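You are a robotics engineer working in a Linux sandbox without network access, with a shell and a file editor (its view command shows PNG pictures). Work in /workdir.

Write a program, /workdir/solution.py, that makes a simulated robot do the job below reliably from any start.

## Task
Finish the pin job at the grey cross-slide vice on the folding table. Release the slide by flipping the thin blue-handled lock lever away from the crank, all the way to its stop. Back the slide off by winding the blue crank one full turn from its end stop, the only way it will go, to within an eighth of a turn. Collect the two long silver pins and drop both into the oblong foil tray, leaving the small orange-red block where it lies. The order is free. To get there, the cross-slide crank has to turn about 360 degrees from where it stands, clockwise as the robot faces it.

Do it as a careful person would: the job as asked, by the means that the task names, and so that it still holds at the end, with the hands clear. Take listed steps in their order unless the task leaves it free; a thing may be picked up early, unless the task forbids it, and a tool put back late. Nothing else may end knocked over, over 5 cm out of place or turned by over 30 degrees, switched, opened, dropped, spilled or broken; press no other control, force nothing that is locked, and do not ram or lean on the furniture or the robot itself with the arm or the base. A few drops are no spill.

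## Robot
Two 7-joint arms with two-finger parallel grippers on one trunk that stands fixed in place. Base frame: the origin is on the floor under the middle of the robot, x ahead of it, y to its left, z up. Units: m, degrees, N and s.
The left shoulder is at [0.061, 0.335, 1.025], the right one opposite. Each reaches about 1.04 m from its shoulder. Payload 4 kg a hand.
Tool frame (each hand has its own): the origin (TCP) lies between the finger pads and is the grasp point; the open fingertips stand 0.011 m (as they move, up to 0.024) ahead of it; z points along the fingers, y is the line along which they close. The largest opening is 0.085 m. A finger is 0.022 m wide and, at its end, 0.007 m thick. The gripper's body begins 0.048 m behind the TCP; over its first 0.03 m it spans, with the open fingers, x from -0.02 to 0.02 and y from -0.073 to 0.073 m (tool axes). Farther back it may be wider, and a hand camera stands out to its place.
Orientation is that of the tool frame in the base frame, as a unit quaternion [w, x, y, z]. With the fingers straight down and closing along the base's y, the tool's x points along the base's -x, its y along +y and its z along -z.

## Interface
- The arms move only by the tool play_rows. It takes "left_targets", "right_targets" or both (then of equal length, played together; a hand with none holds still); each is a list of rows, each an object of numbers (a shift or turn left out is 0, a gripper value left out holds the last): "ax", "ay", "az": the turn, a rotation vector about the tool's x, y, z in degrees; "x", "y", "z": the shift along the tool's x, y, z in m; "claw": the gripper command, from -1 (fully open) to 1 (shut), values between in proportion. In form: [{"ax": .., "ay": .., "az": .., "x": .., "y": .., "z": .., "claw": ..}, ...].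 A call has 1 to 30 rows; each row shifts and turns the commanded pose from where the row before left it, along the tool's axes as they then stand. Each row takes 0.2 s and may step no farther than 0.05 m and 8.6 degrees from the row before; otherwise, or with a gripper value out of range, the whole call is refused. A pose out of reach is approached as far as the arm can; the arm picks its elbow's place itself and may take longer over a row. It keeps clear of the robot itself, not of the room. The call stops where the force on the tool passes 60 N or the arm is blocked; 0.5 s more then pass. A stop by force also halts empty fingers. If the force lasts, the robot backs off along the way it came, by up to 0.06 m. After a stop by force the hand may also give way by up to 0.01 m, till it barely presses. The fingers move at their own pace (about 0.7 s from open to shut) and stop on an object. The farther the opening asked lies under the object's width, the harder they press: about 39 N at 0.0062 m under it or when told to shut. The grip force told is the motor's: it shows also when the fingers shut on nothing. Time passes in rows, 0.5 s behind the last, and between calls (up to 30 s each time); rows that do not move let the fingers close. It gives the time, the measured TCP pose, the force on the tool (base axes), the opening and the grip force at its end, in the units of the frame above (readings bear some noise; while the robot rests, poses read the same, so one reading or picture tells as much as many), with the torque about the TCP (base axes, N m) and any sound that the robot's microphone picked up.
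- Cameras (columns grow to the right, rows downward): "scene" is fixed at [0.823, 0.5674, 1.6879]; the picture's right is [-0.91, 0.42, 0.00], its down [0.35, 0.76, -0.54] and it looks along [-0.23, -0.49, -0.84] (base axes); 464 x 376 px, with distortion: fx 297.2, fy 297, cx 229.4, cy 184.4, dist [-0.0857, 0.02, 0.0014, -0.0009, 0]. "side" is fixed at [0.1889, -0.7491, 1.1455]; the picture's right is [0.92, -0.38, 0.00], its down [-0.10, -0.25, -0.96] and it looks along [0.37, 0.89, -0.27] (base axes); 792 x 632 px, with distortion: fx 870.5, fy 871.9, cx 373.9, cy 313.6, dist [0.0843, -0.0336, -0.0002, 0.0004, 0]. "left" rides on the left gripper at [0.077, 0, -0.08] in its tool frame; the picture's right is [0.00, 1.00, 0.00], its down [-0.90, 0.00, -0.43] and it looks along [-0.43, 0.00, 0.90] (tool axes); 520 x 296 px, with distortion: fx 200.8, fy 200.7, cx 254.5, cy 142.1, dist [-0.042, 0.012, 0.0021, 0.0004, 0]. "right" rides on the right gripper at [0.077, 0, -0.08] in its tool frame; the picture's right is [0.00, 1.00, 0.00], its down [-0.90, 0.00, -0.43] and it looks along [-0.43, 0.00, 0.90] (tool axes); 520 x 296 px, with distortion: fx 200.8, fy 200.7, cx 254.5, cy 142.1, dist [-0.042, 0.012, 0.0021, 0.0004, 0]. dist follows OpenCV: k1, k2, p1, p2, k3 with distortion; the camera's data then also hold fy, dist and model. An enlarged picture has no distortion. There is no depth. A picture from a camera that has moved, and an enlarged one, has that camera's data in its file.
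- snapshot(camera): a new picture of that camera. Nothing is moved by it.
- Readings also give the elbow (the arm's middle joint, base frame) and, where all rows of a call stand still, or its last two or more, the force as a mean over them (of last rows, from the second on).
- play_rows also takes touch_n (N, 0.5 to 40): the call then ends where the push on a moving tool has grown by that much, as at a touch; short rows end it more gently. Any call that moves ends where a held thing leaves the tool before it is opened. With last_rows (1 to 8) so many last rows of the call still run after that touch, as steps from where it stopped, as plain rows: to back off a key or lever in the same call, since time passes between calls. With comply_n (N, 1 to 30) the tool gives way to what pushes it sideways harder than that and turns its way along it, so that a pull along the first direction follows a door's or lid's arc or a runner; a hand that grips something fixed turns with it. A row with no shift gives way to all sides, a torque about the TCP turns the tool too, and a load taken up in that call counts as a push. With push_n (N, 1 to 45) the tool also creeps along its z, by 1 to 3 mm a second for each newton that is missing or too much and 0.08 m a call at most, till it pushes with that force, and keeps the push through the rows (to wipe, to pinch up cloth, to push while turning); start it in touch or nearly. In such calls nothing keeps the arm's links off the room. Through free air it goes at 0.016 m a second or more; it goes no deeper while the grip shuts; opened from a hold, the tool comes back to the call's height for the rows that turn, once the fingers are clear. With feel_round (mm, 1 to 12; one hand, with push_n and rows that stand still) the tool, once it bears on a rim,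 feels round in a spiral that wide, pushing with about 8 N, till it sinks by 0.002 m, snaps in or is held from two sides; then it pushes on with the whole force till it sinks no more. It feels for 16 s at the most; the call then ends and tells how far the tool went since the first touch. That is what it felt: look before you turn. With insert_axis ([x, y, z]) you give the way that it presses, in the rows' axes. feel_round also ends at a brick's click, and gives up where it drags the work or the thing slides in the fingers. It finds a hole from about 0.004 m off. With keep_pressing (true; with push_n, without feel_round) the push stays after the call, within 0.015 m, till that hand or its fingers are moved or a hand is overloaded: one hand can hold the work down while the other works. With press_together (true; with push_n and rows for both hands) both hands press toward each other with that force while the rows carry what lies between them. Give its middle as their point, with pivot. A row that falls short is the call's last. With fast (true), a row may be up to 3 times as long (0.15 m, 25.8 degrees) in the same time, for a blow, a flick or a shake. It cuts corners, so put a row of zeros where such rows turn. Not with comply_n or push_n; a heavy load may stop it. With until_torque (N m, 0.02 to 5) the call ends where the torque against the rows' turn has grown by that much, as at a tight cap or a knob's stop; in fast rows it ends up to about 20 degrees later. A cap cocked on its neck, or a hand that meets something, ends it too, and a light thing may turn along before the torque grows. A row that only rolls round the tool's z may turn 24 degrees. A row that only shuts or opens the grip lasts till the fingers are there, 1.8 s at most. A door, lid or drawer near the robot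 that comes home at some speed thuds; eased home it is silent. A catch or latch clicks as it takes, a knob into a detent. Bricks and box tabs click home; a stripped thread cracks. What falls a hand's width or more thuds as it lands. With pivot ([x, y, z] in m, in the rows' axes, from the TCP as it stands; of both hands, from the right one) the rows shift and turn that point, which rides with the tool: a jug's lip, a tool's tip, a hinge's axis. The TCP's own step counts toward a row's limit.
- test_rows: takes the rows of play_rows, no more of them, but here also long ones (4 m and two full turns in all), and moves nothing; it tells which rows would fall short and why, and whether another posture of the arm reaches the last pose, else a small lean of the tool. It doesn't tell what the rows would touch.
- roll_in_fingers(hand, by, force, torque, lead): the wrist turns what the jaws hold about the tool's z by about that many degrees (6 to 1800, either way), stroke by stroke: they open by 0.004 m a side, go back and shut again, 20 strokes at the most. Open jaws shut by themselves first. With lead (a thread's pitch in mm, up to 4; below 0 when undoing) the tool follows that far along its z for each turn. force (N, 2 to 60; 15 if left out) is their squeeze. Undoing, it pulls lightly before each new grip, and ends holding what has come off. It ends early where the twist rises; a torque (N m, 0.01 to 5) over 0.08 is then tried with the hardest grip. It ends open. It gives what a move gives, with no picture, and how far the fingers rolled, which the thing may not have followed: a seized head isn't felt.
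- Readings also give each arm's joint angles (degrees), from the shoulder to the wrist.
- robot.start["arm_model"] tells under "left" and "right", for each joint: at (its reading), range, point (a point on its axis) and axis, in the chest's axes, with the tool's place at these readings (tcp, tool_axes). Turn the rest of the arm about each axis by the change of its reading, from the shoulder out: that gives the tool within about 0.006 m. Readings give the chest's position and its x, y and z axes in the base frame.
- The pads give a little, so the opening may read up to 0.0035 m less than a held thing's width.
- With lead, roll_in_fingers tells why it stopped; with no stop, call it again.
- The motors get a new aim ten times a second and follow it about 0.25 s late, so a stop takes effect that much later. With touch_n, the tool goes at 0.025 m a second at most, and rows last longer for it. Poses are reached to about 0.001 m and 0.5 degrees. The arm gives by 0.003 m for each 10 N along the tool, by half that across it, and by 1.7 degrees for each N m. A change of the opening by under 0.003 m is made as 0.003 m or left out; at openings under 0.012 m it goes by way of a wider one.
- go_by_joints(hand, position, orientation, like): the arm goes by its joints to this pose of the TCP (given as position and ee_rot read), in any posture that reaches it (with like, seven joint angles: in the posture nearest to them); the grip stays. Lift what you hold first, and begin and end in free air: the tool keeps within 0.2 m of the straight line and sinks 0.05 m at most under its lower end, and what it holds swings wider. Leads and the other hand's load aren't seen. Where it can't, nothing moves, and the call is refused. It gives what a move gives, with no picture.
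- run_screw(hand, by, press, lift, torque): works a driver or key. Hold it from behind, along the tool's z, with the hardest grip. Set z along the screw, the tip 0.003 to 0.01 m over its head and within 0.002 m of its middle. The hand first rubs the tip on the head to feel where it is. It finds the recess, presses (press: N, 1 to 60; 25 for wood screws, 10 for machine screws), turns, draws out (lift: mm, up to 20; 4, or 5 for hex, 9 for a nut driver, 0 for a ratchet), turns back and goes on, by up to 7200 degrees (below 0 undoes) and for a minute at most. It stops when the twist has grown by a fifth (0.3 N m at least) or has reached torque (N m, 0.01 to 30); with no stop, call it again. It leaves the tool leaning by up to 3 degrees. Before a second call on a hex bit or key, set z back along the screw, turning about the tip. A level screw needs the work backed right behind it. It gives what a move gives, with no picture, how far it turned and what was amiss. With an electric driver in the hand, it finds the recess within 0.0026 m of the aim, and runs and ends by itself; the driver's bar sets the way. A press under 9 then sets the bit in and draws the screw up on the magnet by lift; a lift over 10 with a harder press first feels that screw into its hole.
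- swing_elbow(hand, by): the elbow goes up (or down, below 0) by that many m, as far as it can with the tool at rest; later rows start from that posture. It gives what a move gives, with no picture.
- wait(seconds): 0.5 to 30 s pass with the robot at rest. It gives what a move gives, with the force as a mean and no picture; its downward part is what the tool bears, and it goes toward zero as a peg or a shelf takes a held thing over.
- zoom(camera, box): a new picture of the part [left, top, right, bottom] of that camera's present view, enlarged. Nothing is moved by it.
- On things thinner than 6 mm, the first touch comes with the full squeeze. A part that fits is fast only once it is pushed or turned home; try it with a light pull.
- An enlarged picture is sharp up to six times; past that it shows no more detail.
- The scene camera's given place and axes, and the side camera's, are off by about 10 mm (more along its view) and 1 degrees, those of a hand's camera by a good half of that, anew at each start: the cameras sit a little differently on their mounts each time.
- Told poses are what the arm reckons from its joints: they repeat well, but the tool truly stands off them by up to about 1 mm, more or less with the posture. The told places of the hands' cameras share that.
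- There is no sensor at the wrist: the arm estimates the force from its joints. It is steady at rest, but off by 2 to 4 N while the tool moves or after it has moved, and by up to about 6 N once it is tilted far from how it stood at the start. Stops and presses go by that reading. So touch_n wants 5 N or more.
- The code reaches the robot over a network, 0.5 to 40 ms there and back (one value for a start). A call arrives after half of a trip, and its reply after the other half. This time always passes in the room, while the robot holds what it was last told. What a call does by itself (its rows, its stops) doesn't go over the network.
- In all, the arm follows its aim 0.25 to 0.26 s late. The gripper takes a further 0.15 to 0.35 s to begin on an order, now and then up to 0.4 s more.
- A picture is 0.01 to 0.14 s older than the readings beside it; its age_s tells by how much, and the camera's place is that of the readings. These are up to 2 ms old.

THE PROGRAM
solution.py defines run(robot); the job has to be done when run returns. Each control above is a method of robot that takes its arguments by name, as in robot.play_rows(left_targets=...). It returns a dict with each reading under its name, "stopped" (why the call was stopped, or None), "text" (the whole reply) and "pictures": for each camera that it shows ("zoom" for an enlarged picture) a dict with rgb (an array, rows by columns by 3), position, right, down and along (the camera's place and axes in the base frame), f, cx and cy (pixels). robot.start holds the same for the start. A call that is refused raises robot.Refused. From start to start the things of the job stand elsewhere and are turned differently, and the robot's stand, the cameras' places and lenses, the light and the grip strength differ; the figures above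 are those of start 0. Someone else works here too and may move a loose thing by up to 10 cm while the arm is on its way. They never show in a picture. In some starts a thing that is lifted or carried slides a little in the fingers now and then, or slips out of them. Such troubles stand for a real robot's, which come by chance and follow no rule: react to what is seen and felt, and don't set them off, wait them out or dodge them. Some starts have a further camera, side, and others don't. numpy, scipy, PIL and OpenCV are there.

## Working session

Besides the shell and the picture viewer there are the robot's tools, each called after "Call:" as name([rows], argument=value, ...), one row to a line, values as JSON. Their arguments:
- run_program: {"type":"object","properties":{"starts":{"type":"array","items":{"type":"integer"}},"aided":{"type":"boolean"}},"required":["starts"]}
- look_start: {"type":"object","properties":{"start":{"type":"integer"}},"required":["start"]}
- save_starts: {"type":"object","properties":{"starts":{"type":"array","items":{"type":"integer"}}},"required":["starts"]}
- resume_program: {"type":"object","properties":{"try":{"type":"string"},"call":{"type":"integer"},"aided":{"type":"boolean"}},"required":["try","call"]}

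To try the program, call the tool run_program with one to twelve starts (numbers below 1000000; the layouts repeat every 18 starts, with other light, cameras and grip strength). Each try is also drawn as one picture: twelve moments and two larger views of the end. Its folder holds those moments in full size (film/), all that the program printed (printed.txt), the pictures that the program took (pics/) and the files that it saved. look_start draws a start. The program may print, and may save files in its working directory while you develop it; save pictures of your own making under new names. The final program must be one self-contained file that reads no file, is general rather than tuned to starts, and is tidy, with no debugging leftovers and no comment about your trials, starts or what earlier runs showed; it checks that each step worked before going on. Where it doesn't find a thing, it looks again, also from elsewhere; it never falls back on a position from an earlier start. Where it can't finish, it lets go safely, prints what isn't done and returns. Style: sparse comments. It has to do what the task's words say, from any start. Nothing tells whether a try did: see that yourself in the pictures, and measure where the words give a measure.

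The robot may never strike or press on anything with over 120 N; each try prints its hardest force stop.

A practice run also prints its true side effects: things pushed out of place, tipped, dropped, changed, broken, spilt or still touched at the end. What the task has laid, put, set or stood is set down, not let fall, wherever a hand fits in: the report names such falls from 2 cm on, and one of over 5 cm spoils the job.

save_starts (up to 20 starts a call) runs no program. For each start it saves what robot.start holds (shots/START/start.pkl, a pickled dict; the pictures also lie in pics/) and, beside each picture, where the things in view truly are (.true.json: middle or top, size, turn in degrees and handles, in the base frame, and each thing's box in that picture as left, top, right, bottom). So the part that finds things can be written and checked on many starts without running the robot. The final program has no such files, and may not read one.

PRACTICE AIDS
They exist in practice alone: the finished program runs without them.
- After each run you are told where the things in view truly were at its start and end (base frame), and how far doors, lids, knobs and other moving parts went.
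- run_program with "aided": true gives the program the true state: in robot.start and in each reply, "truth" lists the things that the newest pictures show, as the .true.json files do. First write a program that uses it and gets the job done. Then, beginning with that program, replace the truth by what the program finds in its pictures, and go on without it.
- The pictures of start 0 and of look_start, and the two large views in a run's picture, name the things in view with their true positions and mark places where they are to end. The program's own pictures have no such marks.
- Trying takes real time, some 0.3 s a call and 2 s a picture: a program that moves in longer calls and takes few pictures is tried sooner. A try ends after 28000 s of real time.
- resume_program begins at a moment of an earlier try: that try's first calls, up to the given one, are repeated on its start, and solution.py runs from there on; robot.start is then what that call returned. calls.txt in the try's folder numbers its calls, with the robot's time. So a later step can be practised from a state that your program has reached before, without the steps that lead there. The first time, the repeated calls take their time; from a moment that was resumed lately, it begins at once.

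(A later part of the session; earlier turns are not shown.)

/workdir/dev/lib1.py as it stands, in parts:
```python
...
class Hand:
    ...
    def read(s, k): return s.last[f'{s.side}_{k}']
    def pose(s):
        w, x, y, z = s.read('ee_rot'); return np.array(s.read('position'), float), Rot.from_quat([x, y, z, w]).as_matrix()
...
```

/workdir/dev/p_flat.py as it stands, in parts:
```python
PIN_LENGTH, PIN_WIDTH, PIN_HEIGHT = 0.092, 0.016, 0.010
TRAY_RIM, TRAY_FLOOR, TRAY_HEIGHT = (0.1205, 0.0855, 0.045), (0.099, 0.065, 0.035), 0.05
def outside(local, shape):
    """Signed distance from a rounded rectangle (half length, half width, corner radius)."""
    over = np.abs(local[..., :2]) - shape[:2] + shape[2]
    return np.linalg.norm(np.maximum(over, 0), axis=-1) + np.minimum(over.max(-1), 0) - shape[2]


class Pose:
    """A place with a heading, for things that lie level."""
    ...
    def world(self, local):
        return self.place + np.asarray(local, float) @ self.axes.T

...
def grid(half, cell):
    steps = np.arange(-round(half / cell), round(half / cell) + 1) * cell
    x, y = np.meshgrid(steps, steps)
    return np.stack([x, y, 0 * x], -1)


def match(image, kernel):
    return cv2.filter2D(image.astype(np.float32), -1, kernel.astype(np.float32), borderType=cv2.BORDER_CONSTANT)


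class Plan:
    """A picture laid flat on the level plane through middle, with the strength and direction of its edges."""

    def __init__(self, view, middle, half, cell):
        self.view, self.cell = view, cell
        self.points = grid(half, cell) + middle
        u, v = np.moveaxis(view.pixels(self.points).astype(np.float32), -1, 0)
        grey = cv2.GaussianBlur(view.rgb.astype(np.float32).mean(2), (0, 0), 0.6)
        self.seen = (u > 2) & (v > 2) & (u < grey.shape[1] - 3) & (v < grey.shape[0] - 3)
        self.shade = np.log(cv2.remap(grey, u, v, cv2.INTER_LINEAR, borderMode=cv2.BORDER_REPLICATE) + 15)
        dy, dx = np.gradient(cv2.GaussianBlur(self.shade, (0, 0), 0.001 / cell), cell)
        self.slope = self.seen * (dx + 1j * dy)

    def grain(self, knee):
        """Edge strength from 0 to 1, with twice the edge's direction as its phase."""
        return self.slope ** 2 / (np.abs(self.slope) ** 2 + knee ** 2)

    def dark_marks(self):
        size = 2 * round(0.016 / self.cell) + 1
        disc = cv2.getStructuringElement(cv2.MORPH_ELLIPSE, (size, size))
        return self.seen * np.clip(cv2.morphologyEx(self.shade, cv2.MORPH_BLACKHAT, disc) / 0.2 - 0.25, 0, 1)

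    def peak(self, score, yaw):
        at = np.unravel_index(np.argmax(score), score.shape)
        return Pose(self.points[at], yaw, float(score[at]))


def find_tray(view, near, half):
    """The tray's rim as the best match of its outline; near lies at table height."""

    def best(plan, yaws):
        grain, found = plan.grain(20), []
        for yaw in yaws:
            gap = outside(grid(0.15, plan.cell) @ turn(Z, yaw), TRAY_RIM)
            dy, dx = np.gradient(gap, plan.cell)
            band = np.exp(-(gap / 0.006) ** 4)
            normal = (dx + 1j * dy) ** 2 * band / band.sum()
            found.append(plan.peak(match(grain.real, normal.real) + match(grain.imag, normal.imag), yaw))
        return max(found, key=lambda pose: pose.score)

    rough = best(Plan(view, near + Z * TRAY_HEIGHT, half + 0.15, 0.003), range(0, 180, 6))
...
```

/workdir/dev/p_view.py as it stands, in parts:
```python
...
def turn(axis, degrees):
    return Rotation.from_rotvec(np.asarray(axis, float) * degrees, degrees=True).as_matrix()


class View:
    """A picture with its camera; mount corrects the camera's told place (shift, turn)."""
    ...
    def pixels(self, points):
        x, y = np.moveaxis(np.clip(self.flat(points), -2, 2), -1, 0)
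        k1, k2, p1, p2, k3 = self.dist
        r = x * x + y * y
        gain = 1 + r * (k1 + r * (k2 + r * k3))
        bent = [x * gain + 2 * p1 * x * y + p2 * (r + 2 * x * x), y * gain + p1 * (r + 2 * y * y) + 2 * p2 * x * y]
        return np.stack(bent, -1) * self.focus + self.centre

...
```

View /workdir/m2.png

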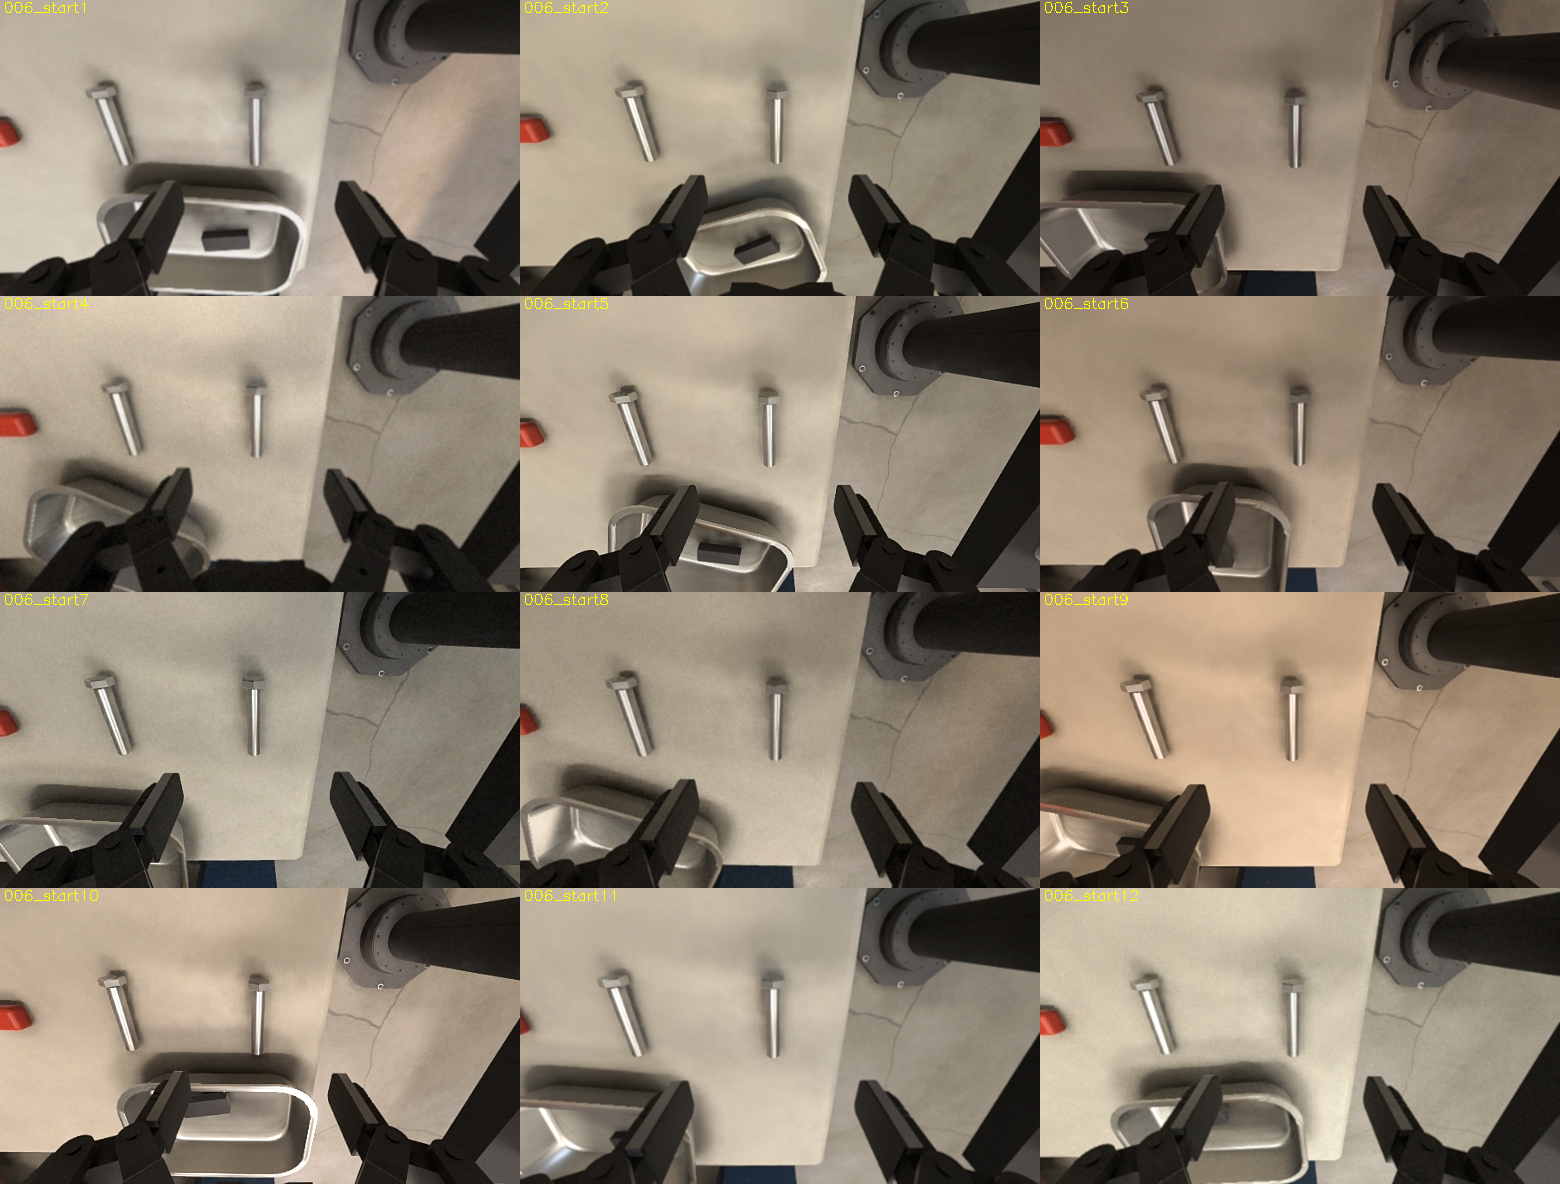

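View /workdir/m1.png

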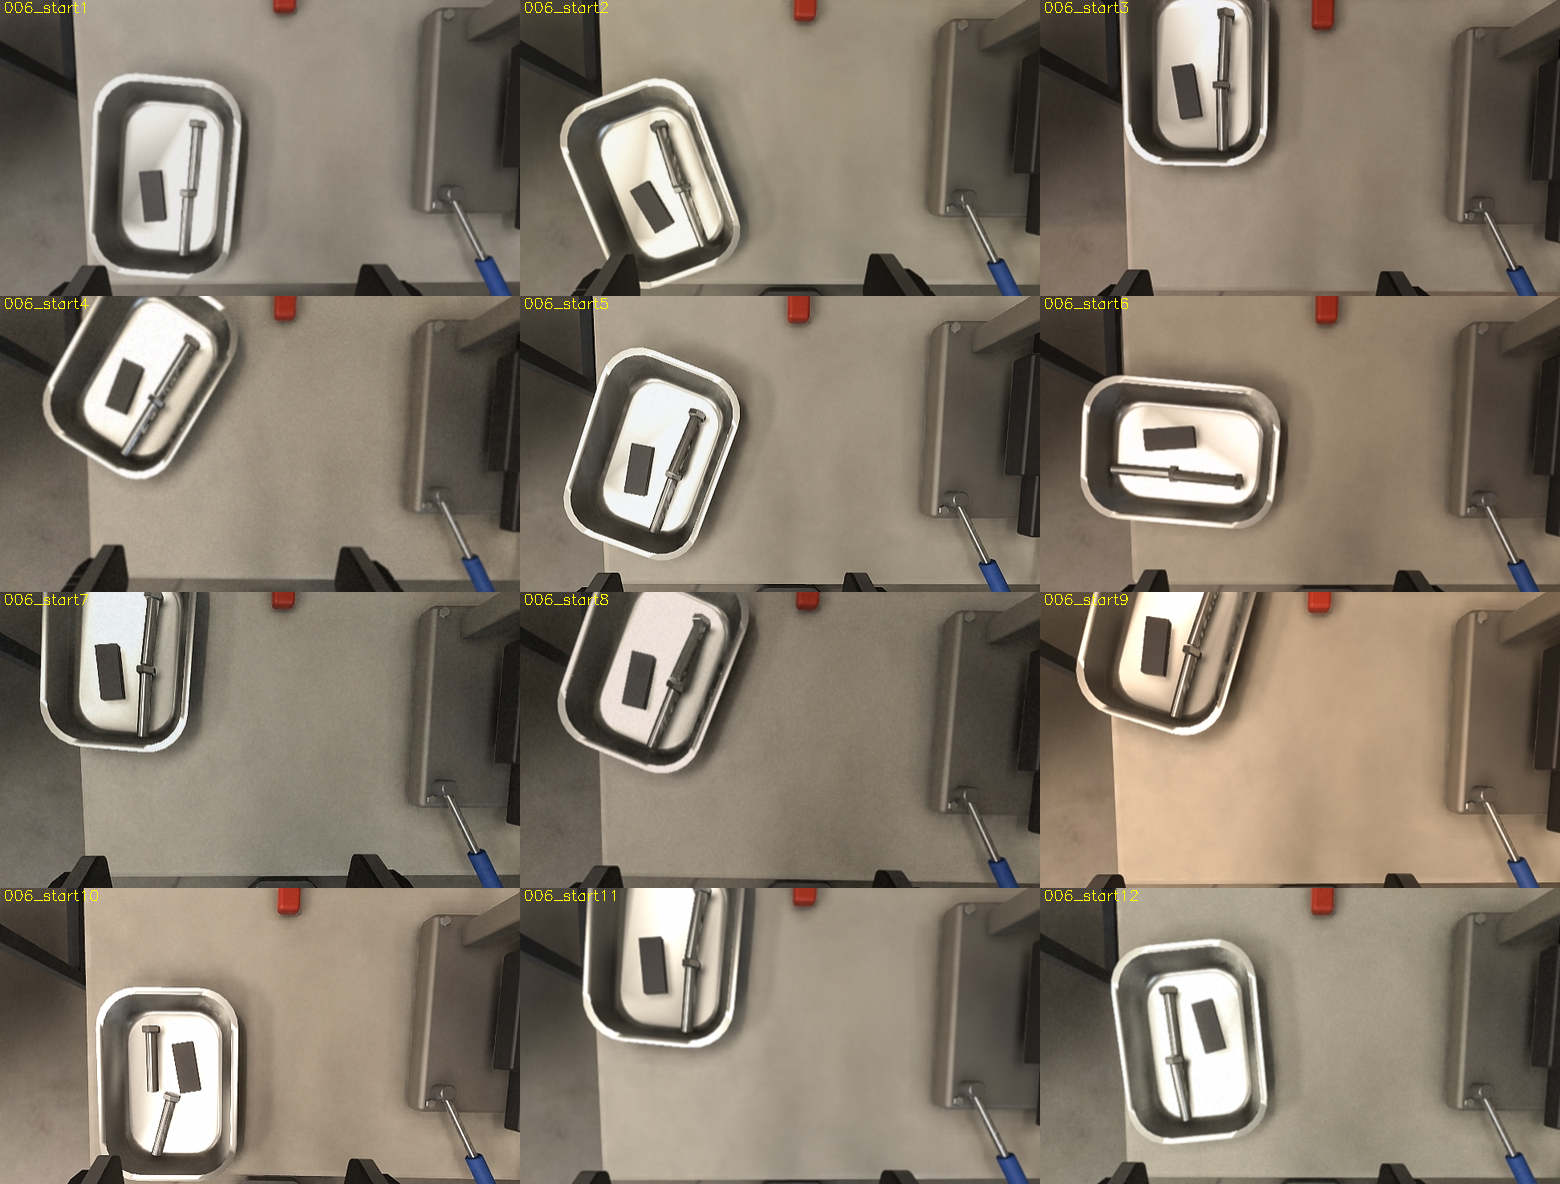

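```bash
cd /workdir && cat > dev/t_en.py <<'E'
import pickle,glob,sys
exec(open('dev/p_view.py').read()+open('dev/p_flat.py').read())
rows=[]
for tag in ('A','Az','pre0'):
  row=[];row2=[]
  for s in (1,4,8,10,11):
    D=pickle.load(open(f'runs/006_start{s}/data.pkl','rb')); T={t['name']:t for t in D[0]['truth']}
    vp=np.array(T['cross-slide crank']['pivot'])
    d=[d for d in D if d['tag']==tag][0]
    pl=Plan(View(d['pic']),np.array([vp[0]+0.12,vp[1]+0.36,0.755]),0.2,0.0013)
    g=np.clip(np.abs(pl.slope)/80,0,1)*255
    row.append(np.clip((np.exp(pl.shade)-15),0,255)*pl.seen); row2.append(g)
  rows+= [np.hstack(row),np.hstack(row2)]
cv2.imwrite('m1.png',np.vstack(rows))
E
python dev/t_en.py
```

```text
[ WARN:0@0.652] global loadsave.cpp:1063 imwrite_ Unsupported depth image for selected encoder is fallbacked to CV_8U.
```

View /workdir/m1.png

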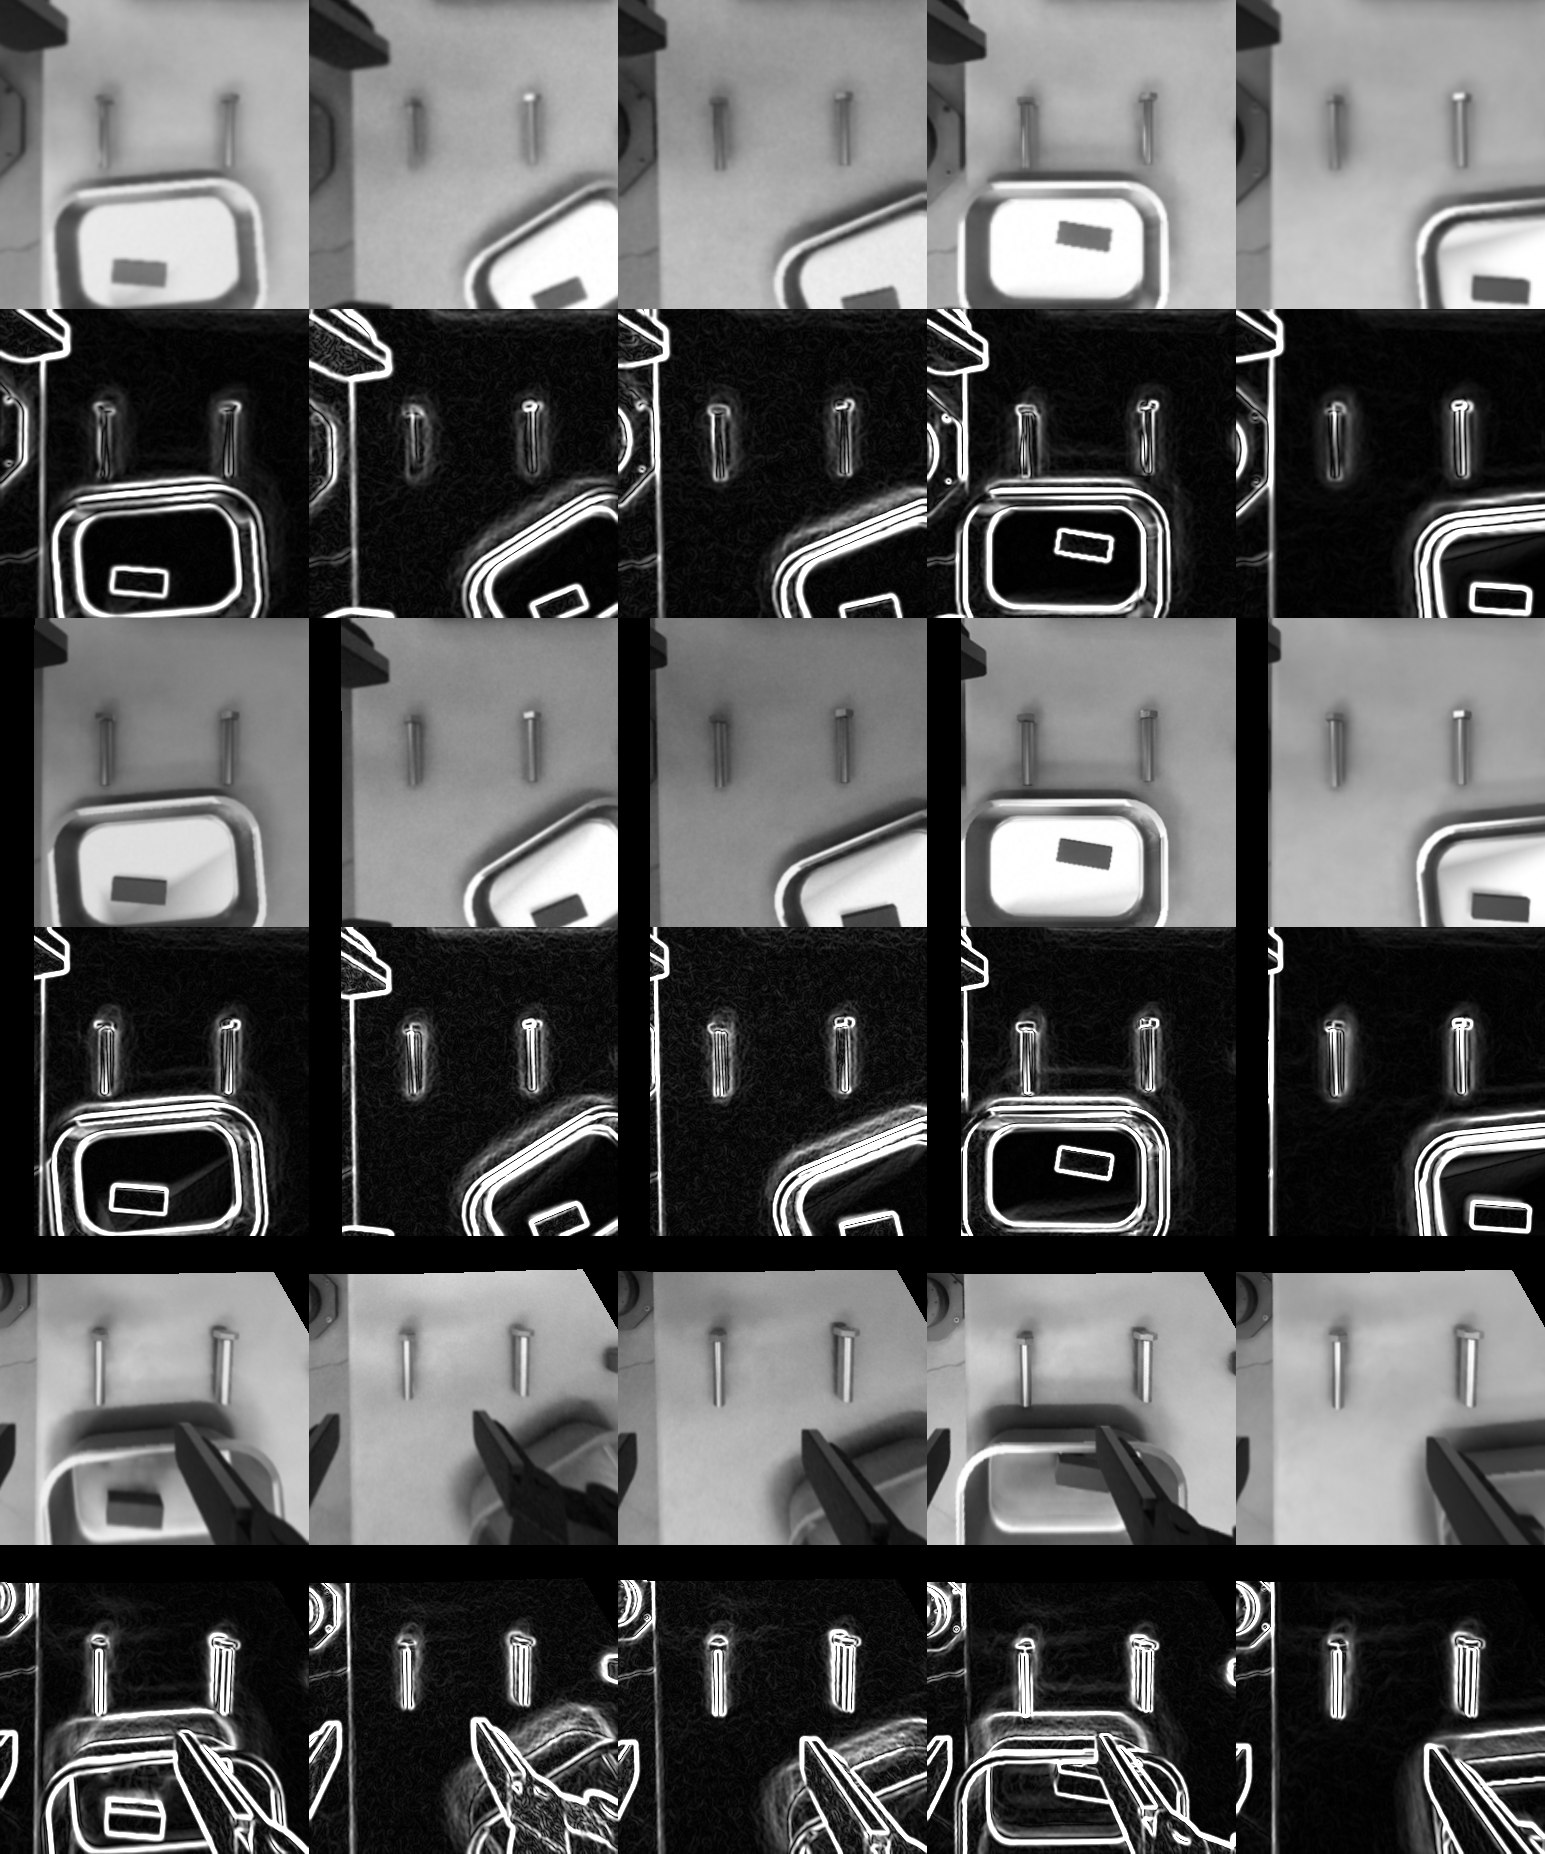

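```bash
cd /workdir && python - <<'E'
s=open('dev/p_flat.py').read()
head=s[:s.index('class Plan:')]
new='''class Plan:
    """A picture laid flat on the level plane through middle, with its shades and their slope."""

    def __init__(self, view, middle, half, cell):
        self.cell = cell
        self.points = grid(half, cell) + middle
        u, v = np.moveaxis(view.pixels(self.points).astype(np.float32), -1, 0)
        rgb = cv2.GaussianBlur(view.rgb.astype(np.float32), (0, 0), 0.6)
        self.seen = (u > 2) & (v > 2) & (u < rgb.shape[1] - 3) & (v < rgb.shape[0] - 3)
        self.rgb = cv2.remap(rgb, u, v, cv2.INTER_LINEAR, borderMode=cv2.BORDER_REPLICATE)
        self.shade = np.log(self.rgb.mean(2) + 15)
        dy, dx = np.gradient(cv2.GaussianBlur(self.shade, (0, 0), 0.001 / cell), cell)
        self.slope = self.seen * (dx + 1j * dy)

    def closed(self, image, radius):
        size = 2 * round(radius / self.cell) + 1
        disc = cv2.getStructuringElement(cv2.MORPH_ELLIPSE, (size, size))
        return cv2.morphologyEx(image.astype(np.float32), cv2.MORPH_CLOSE, disc)

    def peak(self, score, yaw):
        at = np.unravel_index(np.argmax(score), score.shape)
        return Pose(self.points[at], yaw, float(score[at]))


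def find_tray(view, near, half, yaws=range(0, 180, 6)):
    """The best match of the tray's rim within half of near, which lies at table height."""

    def best(middle, reach, cell, yaws):
        plan, found = Plan(view, middle, reach + 0.15, cell), []
        grain = plan.slope ** 2 / (np.abs(plan.slope) ** 2 + 20 ** 2)
        within = np.abs(plan.points - middle).max(-1) <= reach
        for yaw in yaws:
            gap = outside(grid(0.15, cell) @ turn(Z, yaw), TRAY_RIM)
            dy, dx = np.gradient(gap, cell)
            band = np.exp(-(gap / 0.006) ** 4)
            across = (dx + 1j * dy) ** 2 * band / band.sum()
            found.append(plan.peak(within * (match(grain.real, across.real) + match(grain.imag, across.imag)), yaw))
        return max(found, key=lambda pose: pose.score)

    rough = best(near + Z * TRAY_HEIGHT, half, 0.003, yaws)
    fine = best(rough.place, 0.012, 0.0015, rough.yaw + np.arange(-4, 5))
    return Pose(fine.place - Z * TRAY_HEIGHT, fine.yaw, fine.score)


def find_pins(view, near, half, visible):
    """Bars of sharp edges, as large as a pin, with plain table round them; best first."""
    plan = Plan(view, near + Z * PIN_HEIGHT, half + 0.07, 0.0015)
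    counts = plan.seen & visible(plan.points)
    if counts.sum() < 1000:
        return []
    colour = np.log(plan.rgb + 15) - np.median(np.log(plan.rgb[counts] + 15), axis=0)
    sharp = counts * plan.closed(np.clip(np.abs(plan.slope) / 25 - 0.6, 0, 1), 0.006)
    silver = sharp * (np.ptp(colour, axis=-1) < 0.5)
    busy = counts * np.maximum(sharp, np.clip(-colour.mean(-1) / 0.3 - 1, 0, 1))
    yaws, scores = np.arange(0, 180, 6), []
    for yaw in yaws:
        local = grid(0.07, plan.cell) @ turn(Z, yaw)
        along, across = local[..., 0], np.abs(local[..., 1])
        thirds = [(np.abs(along - at) < 0.014) & (across < 0.008) for at in (-0.028, 0, 0.028)]
        flanks = (np.abs(along) < 0.04) & (np.abs(across - 0.024) < 0.005)
        ends = (np.abs(np.abs(along) - 0.062) < 0.006) & (across < 0.01)
        clutter = sum(match(busy, part) / (match(counts, part) + 0.1 * part.sum()) for part in (flanks, ends))
        scores.append(np.min([match(silver, part / part.sum()) for part in thirds], 0) - 0.7 * clutter)
    scores, pins = np.array(scores), []
    while len(pins) < 4 and scores.max() > 0.2:
        pin = max(map(plan.peak, scores, yaws), key=lambda pose: pose.score)
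        scores[:, outside(pin.local(plan.points), (0.07, 0.018, 0.01)) < 0] = 0
        for _ in range(4):
            local = pin.local(plan.points)
            weight = silver * (outside(local, (0.053, 0.015, 0.005)) < 0)
            middle = np.average(local, axis=(0, 1), weights=np.broadcast_to(weight[..., None], local.shape))
            offsets = (local - middle) @ [1, 1j, 0]
            pin = Pose(pin.world(middle), pin.yaw + np.angle((weight * offsets ** 2).sum(), deg=True) / 2, pin.score)
        pins.append(pin)
    return pins
'''
open('dev/p_flat.py','w').write(head+new)
E
cat > dev/t_pins.py <<'E'
import pickle,glob,time,sys,collections
exec(open('dev/p_view.py').read()+open('dev/p_flat.py').read())
S=collections.defaultdict(list)
t0=time.time(); n=0
for f in sorted(glob.glob('runs/00[56]*/data.pkl')):
    D=pickle.load(open(f,'rb')); T={t['name']:t for t in D[0]['truth']}
    tr=T['foil pan']; tray=Pose([*tr['centre'][:2],0.745],tr['yaw']); vp=np.array(T['cross-slide crank']['pivot'])
    for d in D:
        if d['tag'] in ('A','Az','pre0','pre1','B1z'):
            v=View(d['pic'])
            def visible(P):
                k=(0.795-P[...,2:])/(v.place[2]-P[...,2:]); Q=P+(v.place-P)*k
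                return (outside(tray.local(Q),TRAY_RIM)>0.012)&(outside(tray.local(P),TRAY_FLOOR)>0.012)&(P[...,1]>vp[1]+0.2)
            tp=[np.array(t['centre']) for t in d['truth'] if 'pin' in t['name'] and outside(tray.local(np.array(t['centre'])),TRAY_RIM)>0]
            near=np.array([vp[0]+0.15,vp[1]+0.38,0.745]); half=0.22
            if d['tag'].startswith('pre'): near=min(tp,key=lambda p:p[0])*[1,1,0]+Z*0.745; half=0.12
            pins=find_pins(v,near,half,visible); n+=1
            good=[];bad=[]
            for p in pins:
                e=min([p.place-q for q in tp]+[np.ones(3)],key=np.linalg.norm)
                if np.linalg.norm(e)<0.03: good.append('%.1f(%d,%d,%d)'%(p.score,e[0]*1000,e[1]*1000,p.yaw-90))
                else: bad.append('!%.2f'%p.score+(str(p.place[:2].round(2))))
            S[d['tag']].append(''.join(good+bad[:1])+('' if len(good)>=(1 if 'pre' in d['tag'] else len(tp)) else ' MISS'))
for k,v in S.items(): print(k,*v)
print((time.time()-t0)/n)
E
python dev/t_pins.py
```

```text
A 0.8(0,4,0)0.5(0,8,0)!0.52[0.68 0.42] 0.4(3,-19,1)!0.50[0.57 0.45] MISS 1.0(-4,-5,1)0.7(0,3,-2)!0.55[0.68 0.15] 0.9(2,-5,0)0.4(2,-13,0)!0.45[0.85 0.17] 0.7(-1,-3,-5)0.6(0,-7,0)!0.55[0.51 0.4 ] 0.9(5,-5,0)0.6(6,-4,1)!0.54[0.5  0.41] 0.7(-1,-5,-2)0.6(-5,-10,-1)!0.57[0.56 0.34] 0.4(1,-15,-2)0.4(8,-15,-3)!0.57[0.59 0.36] 0.9(0,4,-1)0.6(-4,1,0)!0.59[0.5 0.4] 0.8(-4,-5,1)0.6(0,-6,0)!0.68[0.7 0.2] 0.9(9,-3,0)0.5(12,-3,0)!0.48[0.79 0.26] 0.7(0,-4,-1)0.6(4,-6,0)!0.63[0.81 0.23] 0.8(1,0,0)0.6(0,0,1)!0.45[0.49 0.16]
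Az 1.0(1,7,-1)0.9(-2,6,0)!0.49[0.69 0.42] 0.9(6,1,5)0.8(8,2,1)!0.37[0.66 0.2 ] 0.9(-3,-5,0)0.8(1,-2,1)!0.49[0.68 0.15] 1.0(4,-5,-1)0.9(3,-3,0)!0.42[0.84 0.17] 0.9(0,0,0)0.9(-5,-1,0)!0.60[0.86 0.38] 1.0(3,-3,0)1.0(10,-5,0)!0.61[0.51 0.11] 1.0(0,-1,0)0.8(-6,-1,0)!0.50[0.57 0.33] 1.0(8,0,1)0.9(1,-2,0)!0.64[0.59 0.37] 1.0(0,2,0)0.8(-3,0,-1)!0.58[0.51 0.02] 0.9(0,-5,0)0.8(-2,-6,1)!0.68[0.86 0.43] 1.0(7,-1,-2)0.9(11,-1,0)!0.60[0.51 0.16] 1.0(4,0,-2)0.8(3,-5,0)!0.65[0.81 0.23] 1.0(1,4,2)0.8(2,3,2)!0.41[0.84 0.19]
pre0 1.0(8,-5,1)0.9(5,-2,0)!0.61[0.53 0.2 ] 0.7(-3,-4,-3)0.7(-1,-8,0)!0.65[0.48 0.26] 0.9(-10,-4,-3)0.7(-2,0,1)!0.52[0.5  0.01] 1.0(3,-5,1)0.8(9,-2,-1)!0.68[0.44 0.22] 0.9(-4,0,-1)0.9(1,-2,0)!0.57[0.47 0.21] 1.0(-7,-7,-1)1.0(0,-10,0)!0.60[0.5  0.02] 1.0(0,-2,0)0.8(-9,-2,0)!0.54[0.51 0.16] 1.0(-16,-10,-2)1.0(-1,-10,1)!0.57[0.52 0.19] 1.0(7,-1,0)0.9(-1,0,-1)!0.57[0.5  0.01] 1.0(-3,-4,0)0.8(-12,0,-3)!0.51[0.44 0.27] 1.0(1,-11,1)1.0(-2,-8,-2)!0.60[0.73 0.25] 1.0(0,-8,-1)1.0(0,-7,-3)!0.61[0.74 0.25] 0.9(4,-7,0)0.8(9,-1,-2)!0.58[0.75 0.21]
pre1 0.9(7,-4,1)!0.55[0.68 0.2 ] 0.7(-3,-8,0)!0.60[0.95 0.27] 0.9(-1,-5,0)!0.57[0.88 0.21] 0.9(2,-7,0)!0.66[0.6  0.21] 0.9(1,-2,0)!0.51[0.79 0.19] 0.9(1,-8,0)!0.72[0.75 0.24] 0.8(-2,-1,0)!0.51[0.67 0.18] 0.9(-3,-13,0)!0.56[0.89 0.16] 0.8(7,-4,0)!0.65[0.77 0.19] 0.8(-3,-3,-1)!0.58[0.64 0.22] 0.9(1,-8,-1)!0.63[0.9  0.26] 0.9(0,-8,-1)!0.61[0.6  0.26] 0.9(5,-7,-1)!0.54[0.61 0.21]
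B1z !0.44[0.68 0.41] !0.47[0.66 0.21] !0.52[0.68 0.15] !0.41[0.84 0.17] !0.54[0.86 0.38] !0.63[0.63 0.19] !0.55[0.78 0.12] !0.64[0.59 0.37] !0.52[0.51 0.02] !0.68[0.85 0.43] !0.50[0.51 0.15] !0.61[0.8  0.23] !0.43[0.78 0.2 ]
1.4011663913726806
```

```bash
cd /workdir && python - <<'E'
s=open('dev/t_pins.py').read()
s=s.replace("else: bad.append(","""else:
                    if not bad and p.score>float(sys.argv[1]):
                        pl=Plan(v,p.place,0.08,0.001); im=(pl.rgb*pl.seen[...,None]).astype(np.uint8)[...,::-1].copy(); im[~visible(pl.points),1]//=2
                        u=p.axes[:2,0]*46; cv2.circle(im,tuple((80+u).astype(int).tolist()),2,(0,0,255),-1); cv2.circle(im,tuple((80-u).astype(int).tolist()),2,(0,0,255),-1)
                        cv2.putText(im,'%s %.2f'%(d['tag'],p.score),(2,10),0,.4,(0,255,255),1); IM.append(im)
                    bad.append(""").replace("t0=time.time(); n=0","t0=time.time(); n=0; IM=[]")
s+='''
if IM:
    IM=IM[:50]
    while len(IM)%10: IM.append(IM[0]*0)
    cv2.imwrite('m1.png',np.vstack([np.hstack(IM[i:i+10]) for i in range(0,len(IM),10)]))
'''
open('dev/t_pins.py','w').write(s)
E
python dev/t_pins.py 0.53 >/dev/null
```

```text
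(no output)
```

View /workdir/m1.png

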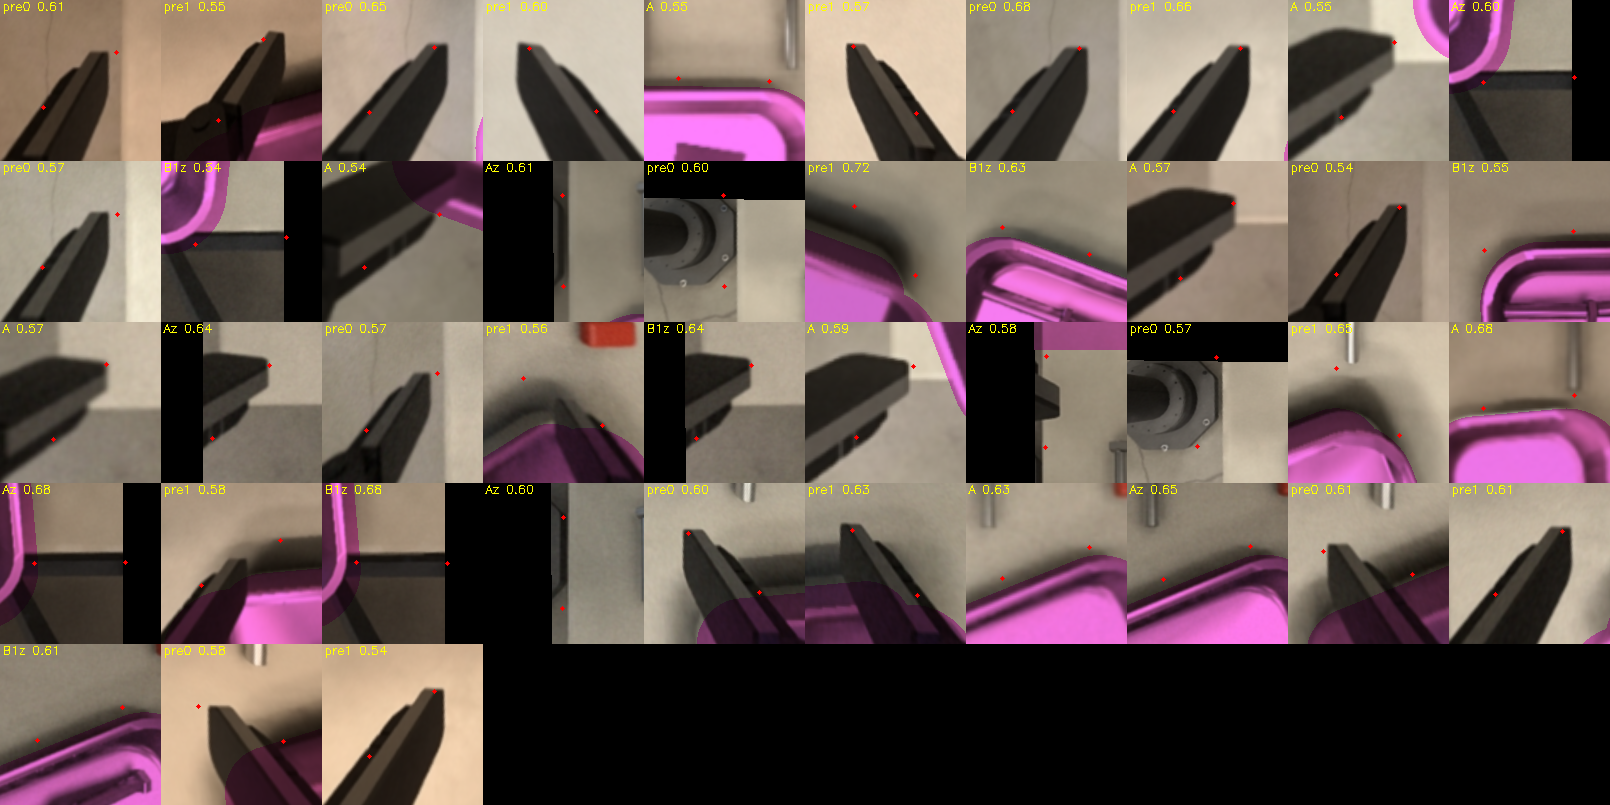

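```bash
cd /workdir && python - <<'E'
s=open('dev/p_flat.py').read()
head=s[:s.index('def find_pins')]
head=head.replace('''    def closed(self, image, radius):
        size = 2 * round(radius / self.cell) + 1
        disc = cv2.getStructuringElement(cv2.MORPH_ELLIPSE, (size, size))
        return cv2.morphologyEx(image.astype(np.float32), cv2.MORPH_CLOSE, disc)
''','''    def morph(self, image, operation, radius):
        size = 2 * round(radius / self.cell) + 1
        disc = cv2.getStructuringElement(cv2.MORPH_ELLIPSE, (size, size))
        return cv2.morphologyEx(image.astype(np.float32), operation, disc)
''')
new='''def find_pins(view, near, half, visible):
    """Grey, sharp-edged bars as large as a pin with plain table round them, best first."""
    plan = Plan(view, near + Z * PIN_HEIGHT, half + 0.07, 0.0015)
    counts = plan.seen & visible(plan.points)
    if counts.sum() < 1000:
        return []
    tint = np.log(plan.rgb + 15) - np.median(np.log(plan.rgb[counts] + 15), axis=0)
    dim = -tint.mean(-1)
    foreign = plan.morph((dim > 0.8) | (np.ptp(tint, axis=-1) > 0.5), cv2.MORPH_OPEN, 0.005)
    grey = counts * (1 - plan.morph(foreign, cv2.MORPH_DILATE, 0.008))
    sharp = counts * plan.morph(np.clip(np.abs(plan.slope) / 25 - 0.6, 0, 1), cv2.MORPH_CLOSE, 0.006)
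    busy = counts * np.maximum(sharp, np.clip(dim / 0.3 - 1, 0, 1))
    yaws, scores = np.arange(0, 180, 7.5), []
    for yaw in yaws:
        local = grid(0.07, plan.cell) @ turn(Z, yaw)
        along, across = local[..., 0], np.abs(local[..., 1])
        rise = (plan.slope * np.exp(-1j * np.radians(yaw))).imag
        sides = [plan.morph(grey * np.clip(sign * rise / 25 - 0.5, 0, 1), cv2.MORPH_DILATE, 0.012) for sign in (1, -1)]
        ridge = np.minimum(grey * sharp, np.minimum(*sides))
        thirds = [(np.abs(along - at) < 0.014) & (across < 0.008) for at in (-0.028, 0, 0.028)]
        flanks = (np.abs(along) < 0.04) & (np.abs(across - 0.024) < 0.005)
        ends = (np.abs(np.abs(along) - 0.062) < 0.006) & (across < 0.01)
        clutter = sum(match(busy + 0.4 * ~counts, part / part.sum()) for part in (flanks, ends))
        scores.append(np.min([match(ridge, part / part.sum()) for part in thirds], 0) - 0.5 * clutter)
    scores, pins = np.array(scores), []
    while len(pins) < 4 and scores.max() > 0.2:
        pin = max(map(plan.peak, scores, yaws), key=lambda pose: pose.score)
        scores[:, outside(pin.local(plan.points), (0.07, 0.018, 0.01)) < 0] = 0
        for _ in range(4):
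            local = pin.local(plan.points)
            weight = grey * sharp * (outside(local, (0.053, 0.015, 0.005)) < 0)
            spots = local @ [1, 1j, 0]
            middle = np.average(spots, weights=weight)
            skew = np.angle(np.average((spots - middle) ** 2, weights=weight), deg=True) / 2
            pin = Pose(pin.world([middle.real, middle.imag, 0]), pin.yaw + skew, pin.score)
        pins.append(pin)
    return pins
'''
open('dev/p_flat.py','w').write(head+new)
E
python dev/t_pins.py 0.25
```

```text
A 0.8(0,4,0)0.4(0,8,0)!0.42[0.53 0.15] 0.3(3,-19,1)0.3(9,-12,1)!0.39[0.54 0.15] 1.0(-4,-5,1)0.6(0,-1,-1)!0.54[0.5  0.12] 0.9(2,-5,0)0.3(2,-13,0)!0.48[0.49 0.16] 0.6(0,-7,0)0.5(-1,-4,-5)!0.53[0.49 0.15] 0.9(5,-5,0)0.5(6,-4,1)!0.49[0.51 0.13] 0.7(-1,-5,-3)0.6(-5,-10,-2)!0.58[0.53 0.07] 0.4(1,-15,-2)0.3(8,-15,-3)!0.22[0.84 0.17] 0.9(0,4,-1)0.6(-4,1,0)!0.48[0.5  0.13] 0.7(-4,-5,1)0.6(0,-6,0)!0.61[0.7 0.2] 0.9(9,-3,0)0.4(13,-2,0)!0.53[0.5  0.19] 0.7(0,-4,-1)0.6(4,-6,0)!0.51[0.5  0.19] 0.8(1,0,0)0.5(0,0,1)!0.51[0.49 0.16]
Az 1.0(1,7,-1)0.9(-2,6,0) 0.8(6,0,4)0.8(8,3,1) 0.8(-3,-5,1)0.8(1,-6,0) 1.0(4,-5,-1)0.9(3,-3,0) 0.9(0,0,0)0.9(-5,-1,0) 1.0(3,-3,0)0.9(10,-5,0)!0.46[0.64 0.19] 1.0(0,-1,0)0.8(-7,-1,0) 1.0(8,0,1)1.0(1,-2,0)!0.22[0.84 0.17] 1.0(0,2,0)0.8(-3,0,-1)!0.20[0.51 0.12] 0.9(0,-5,0)0.8(-2,-7,0)0.5(-10,23,27)!0.59[0.66 0.2 ] 1.0(7,-1,-2)1.0(11,-1,0)!0.51[0.51 0.16] 1.0(4,0,-1)0.8(3,-5,0)!0.35[0.51 0.16] 1.0(1,4,2)0.8(2,3,1)
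pre0 1.0(8,-5,1)0.9(6,-1,0)!0.41[0.55 0.02] 0.8(-3,-4,-3)0.7(-1,-8,0)0.2(0,-6,0)!0.33[0.54 0.06] 1.0(-10,-4,-3)0.7(-2,-7,1)!0.40[0.5  0.02] 1.0(3,-5,1)0.9(10,-2,0)0.4(3,-6,0)!0.24[0.48 0.05] 0.9(-5,-1,-3)0.9(1,-1,0)!0.43[0.5  0.02] 1.0(-8,-7,-2)1.0(0,-10,0)!0.51[0.5  0.02] 1.0(0,-2,0)0.8(-10,-1,-2)!0.33[ 0.55 -0.03] 1.0(-16,-10,-2)1.0(-1,-10,1)!0.43[0.54 0.02] 1.0(7,-1,0)0.9(-1,0,-1)!0.38[0.51 0.02] 1.0(-3,-4,0)0.8(-12,-1,-3)!0.26[0.47 0.15] 1.0(-2,-8,-2)1.0(1,-11,1)!0.32[0.48 0.14] 1.0(0,-8,-1)1.0(0,-7,-3)0.2(5,-4,2)!0.26[0.48 0.15] 1.0(4,-7,0)0.9(10,-1,-1)0.4(4,-4,-1)!0.27[0.48 0.1 ]
pre1 0.9(7,-5,1) 0.7(-3,-8,0) 0.9(-1,-5,0) 0.9(2,-7,0) 0.9(1,-2,0) 0.9(1,-8,0) 0.8(-2,-1,0) 0.9(-3,-13,0) 0.8(7,-5,0) 0.8(-3,-3,0) 0.9(1,-8,-1) 0.9(0,-8,-1) 0.9(5,-7,-1)
B1z   !0.26[0.51 0.12]   !0.48[0.64 0.19]  !0.28[0.84 0.17] !0.30[0.51 0.13] !0.61[0.67 0.2 ] !0.41[0.51 0.16] !0.38[0.51 0.16] 
0.9304925441741944
```

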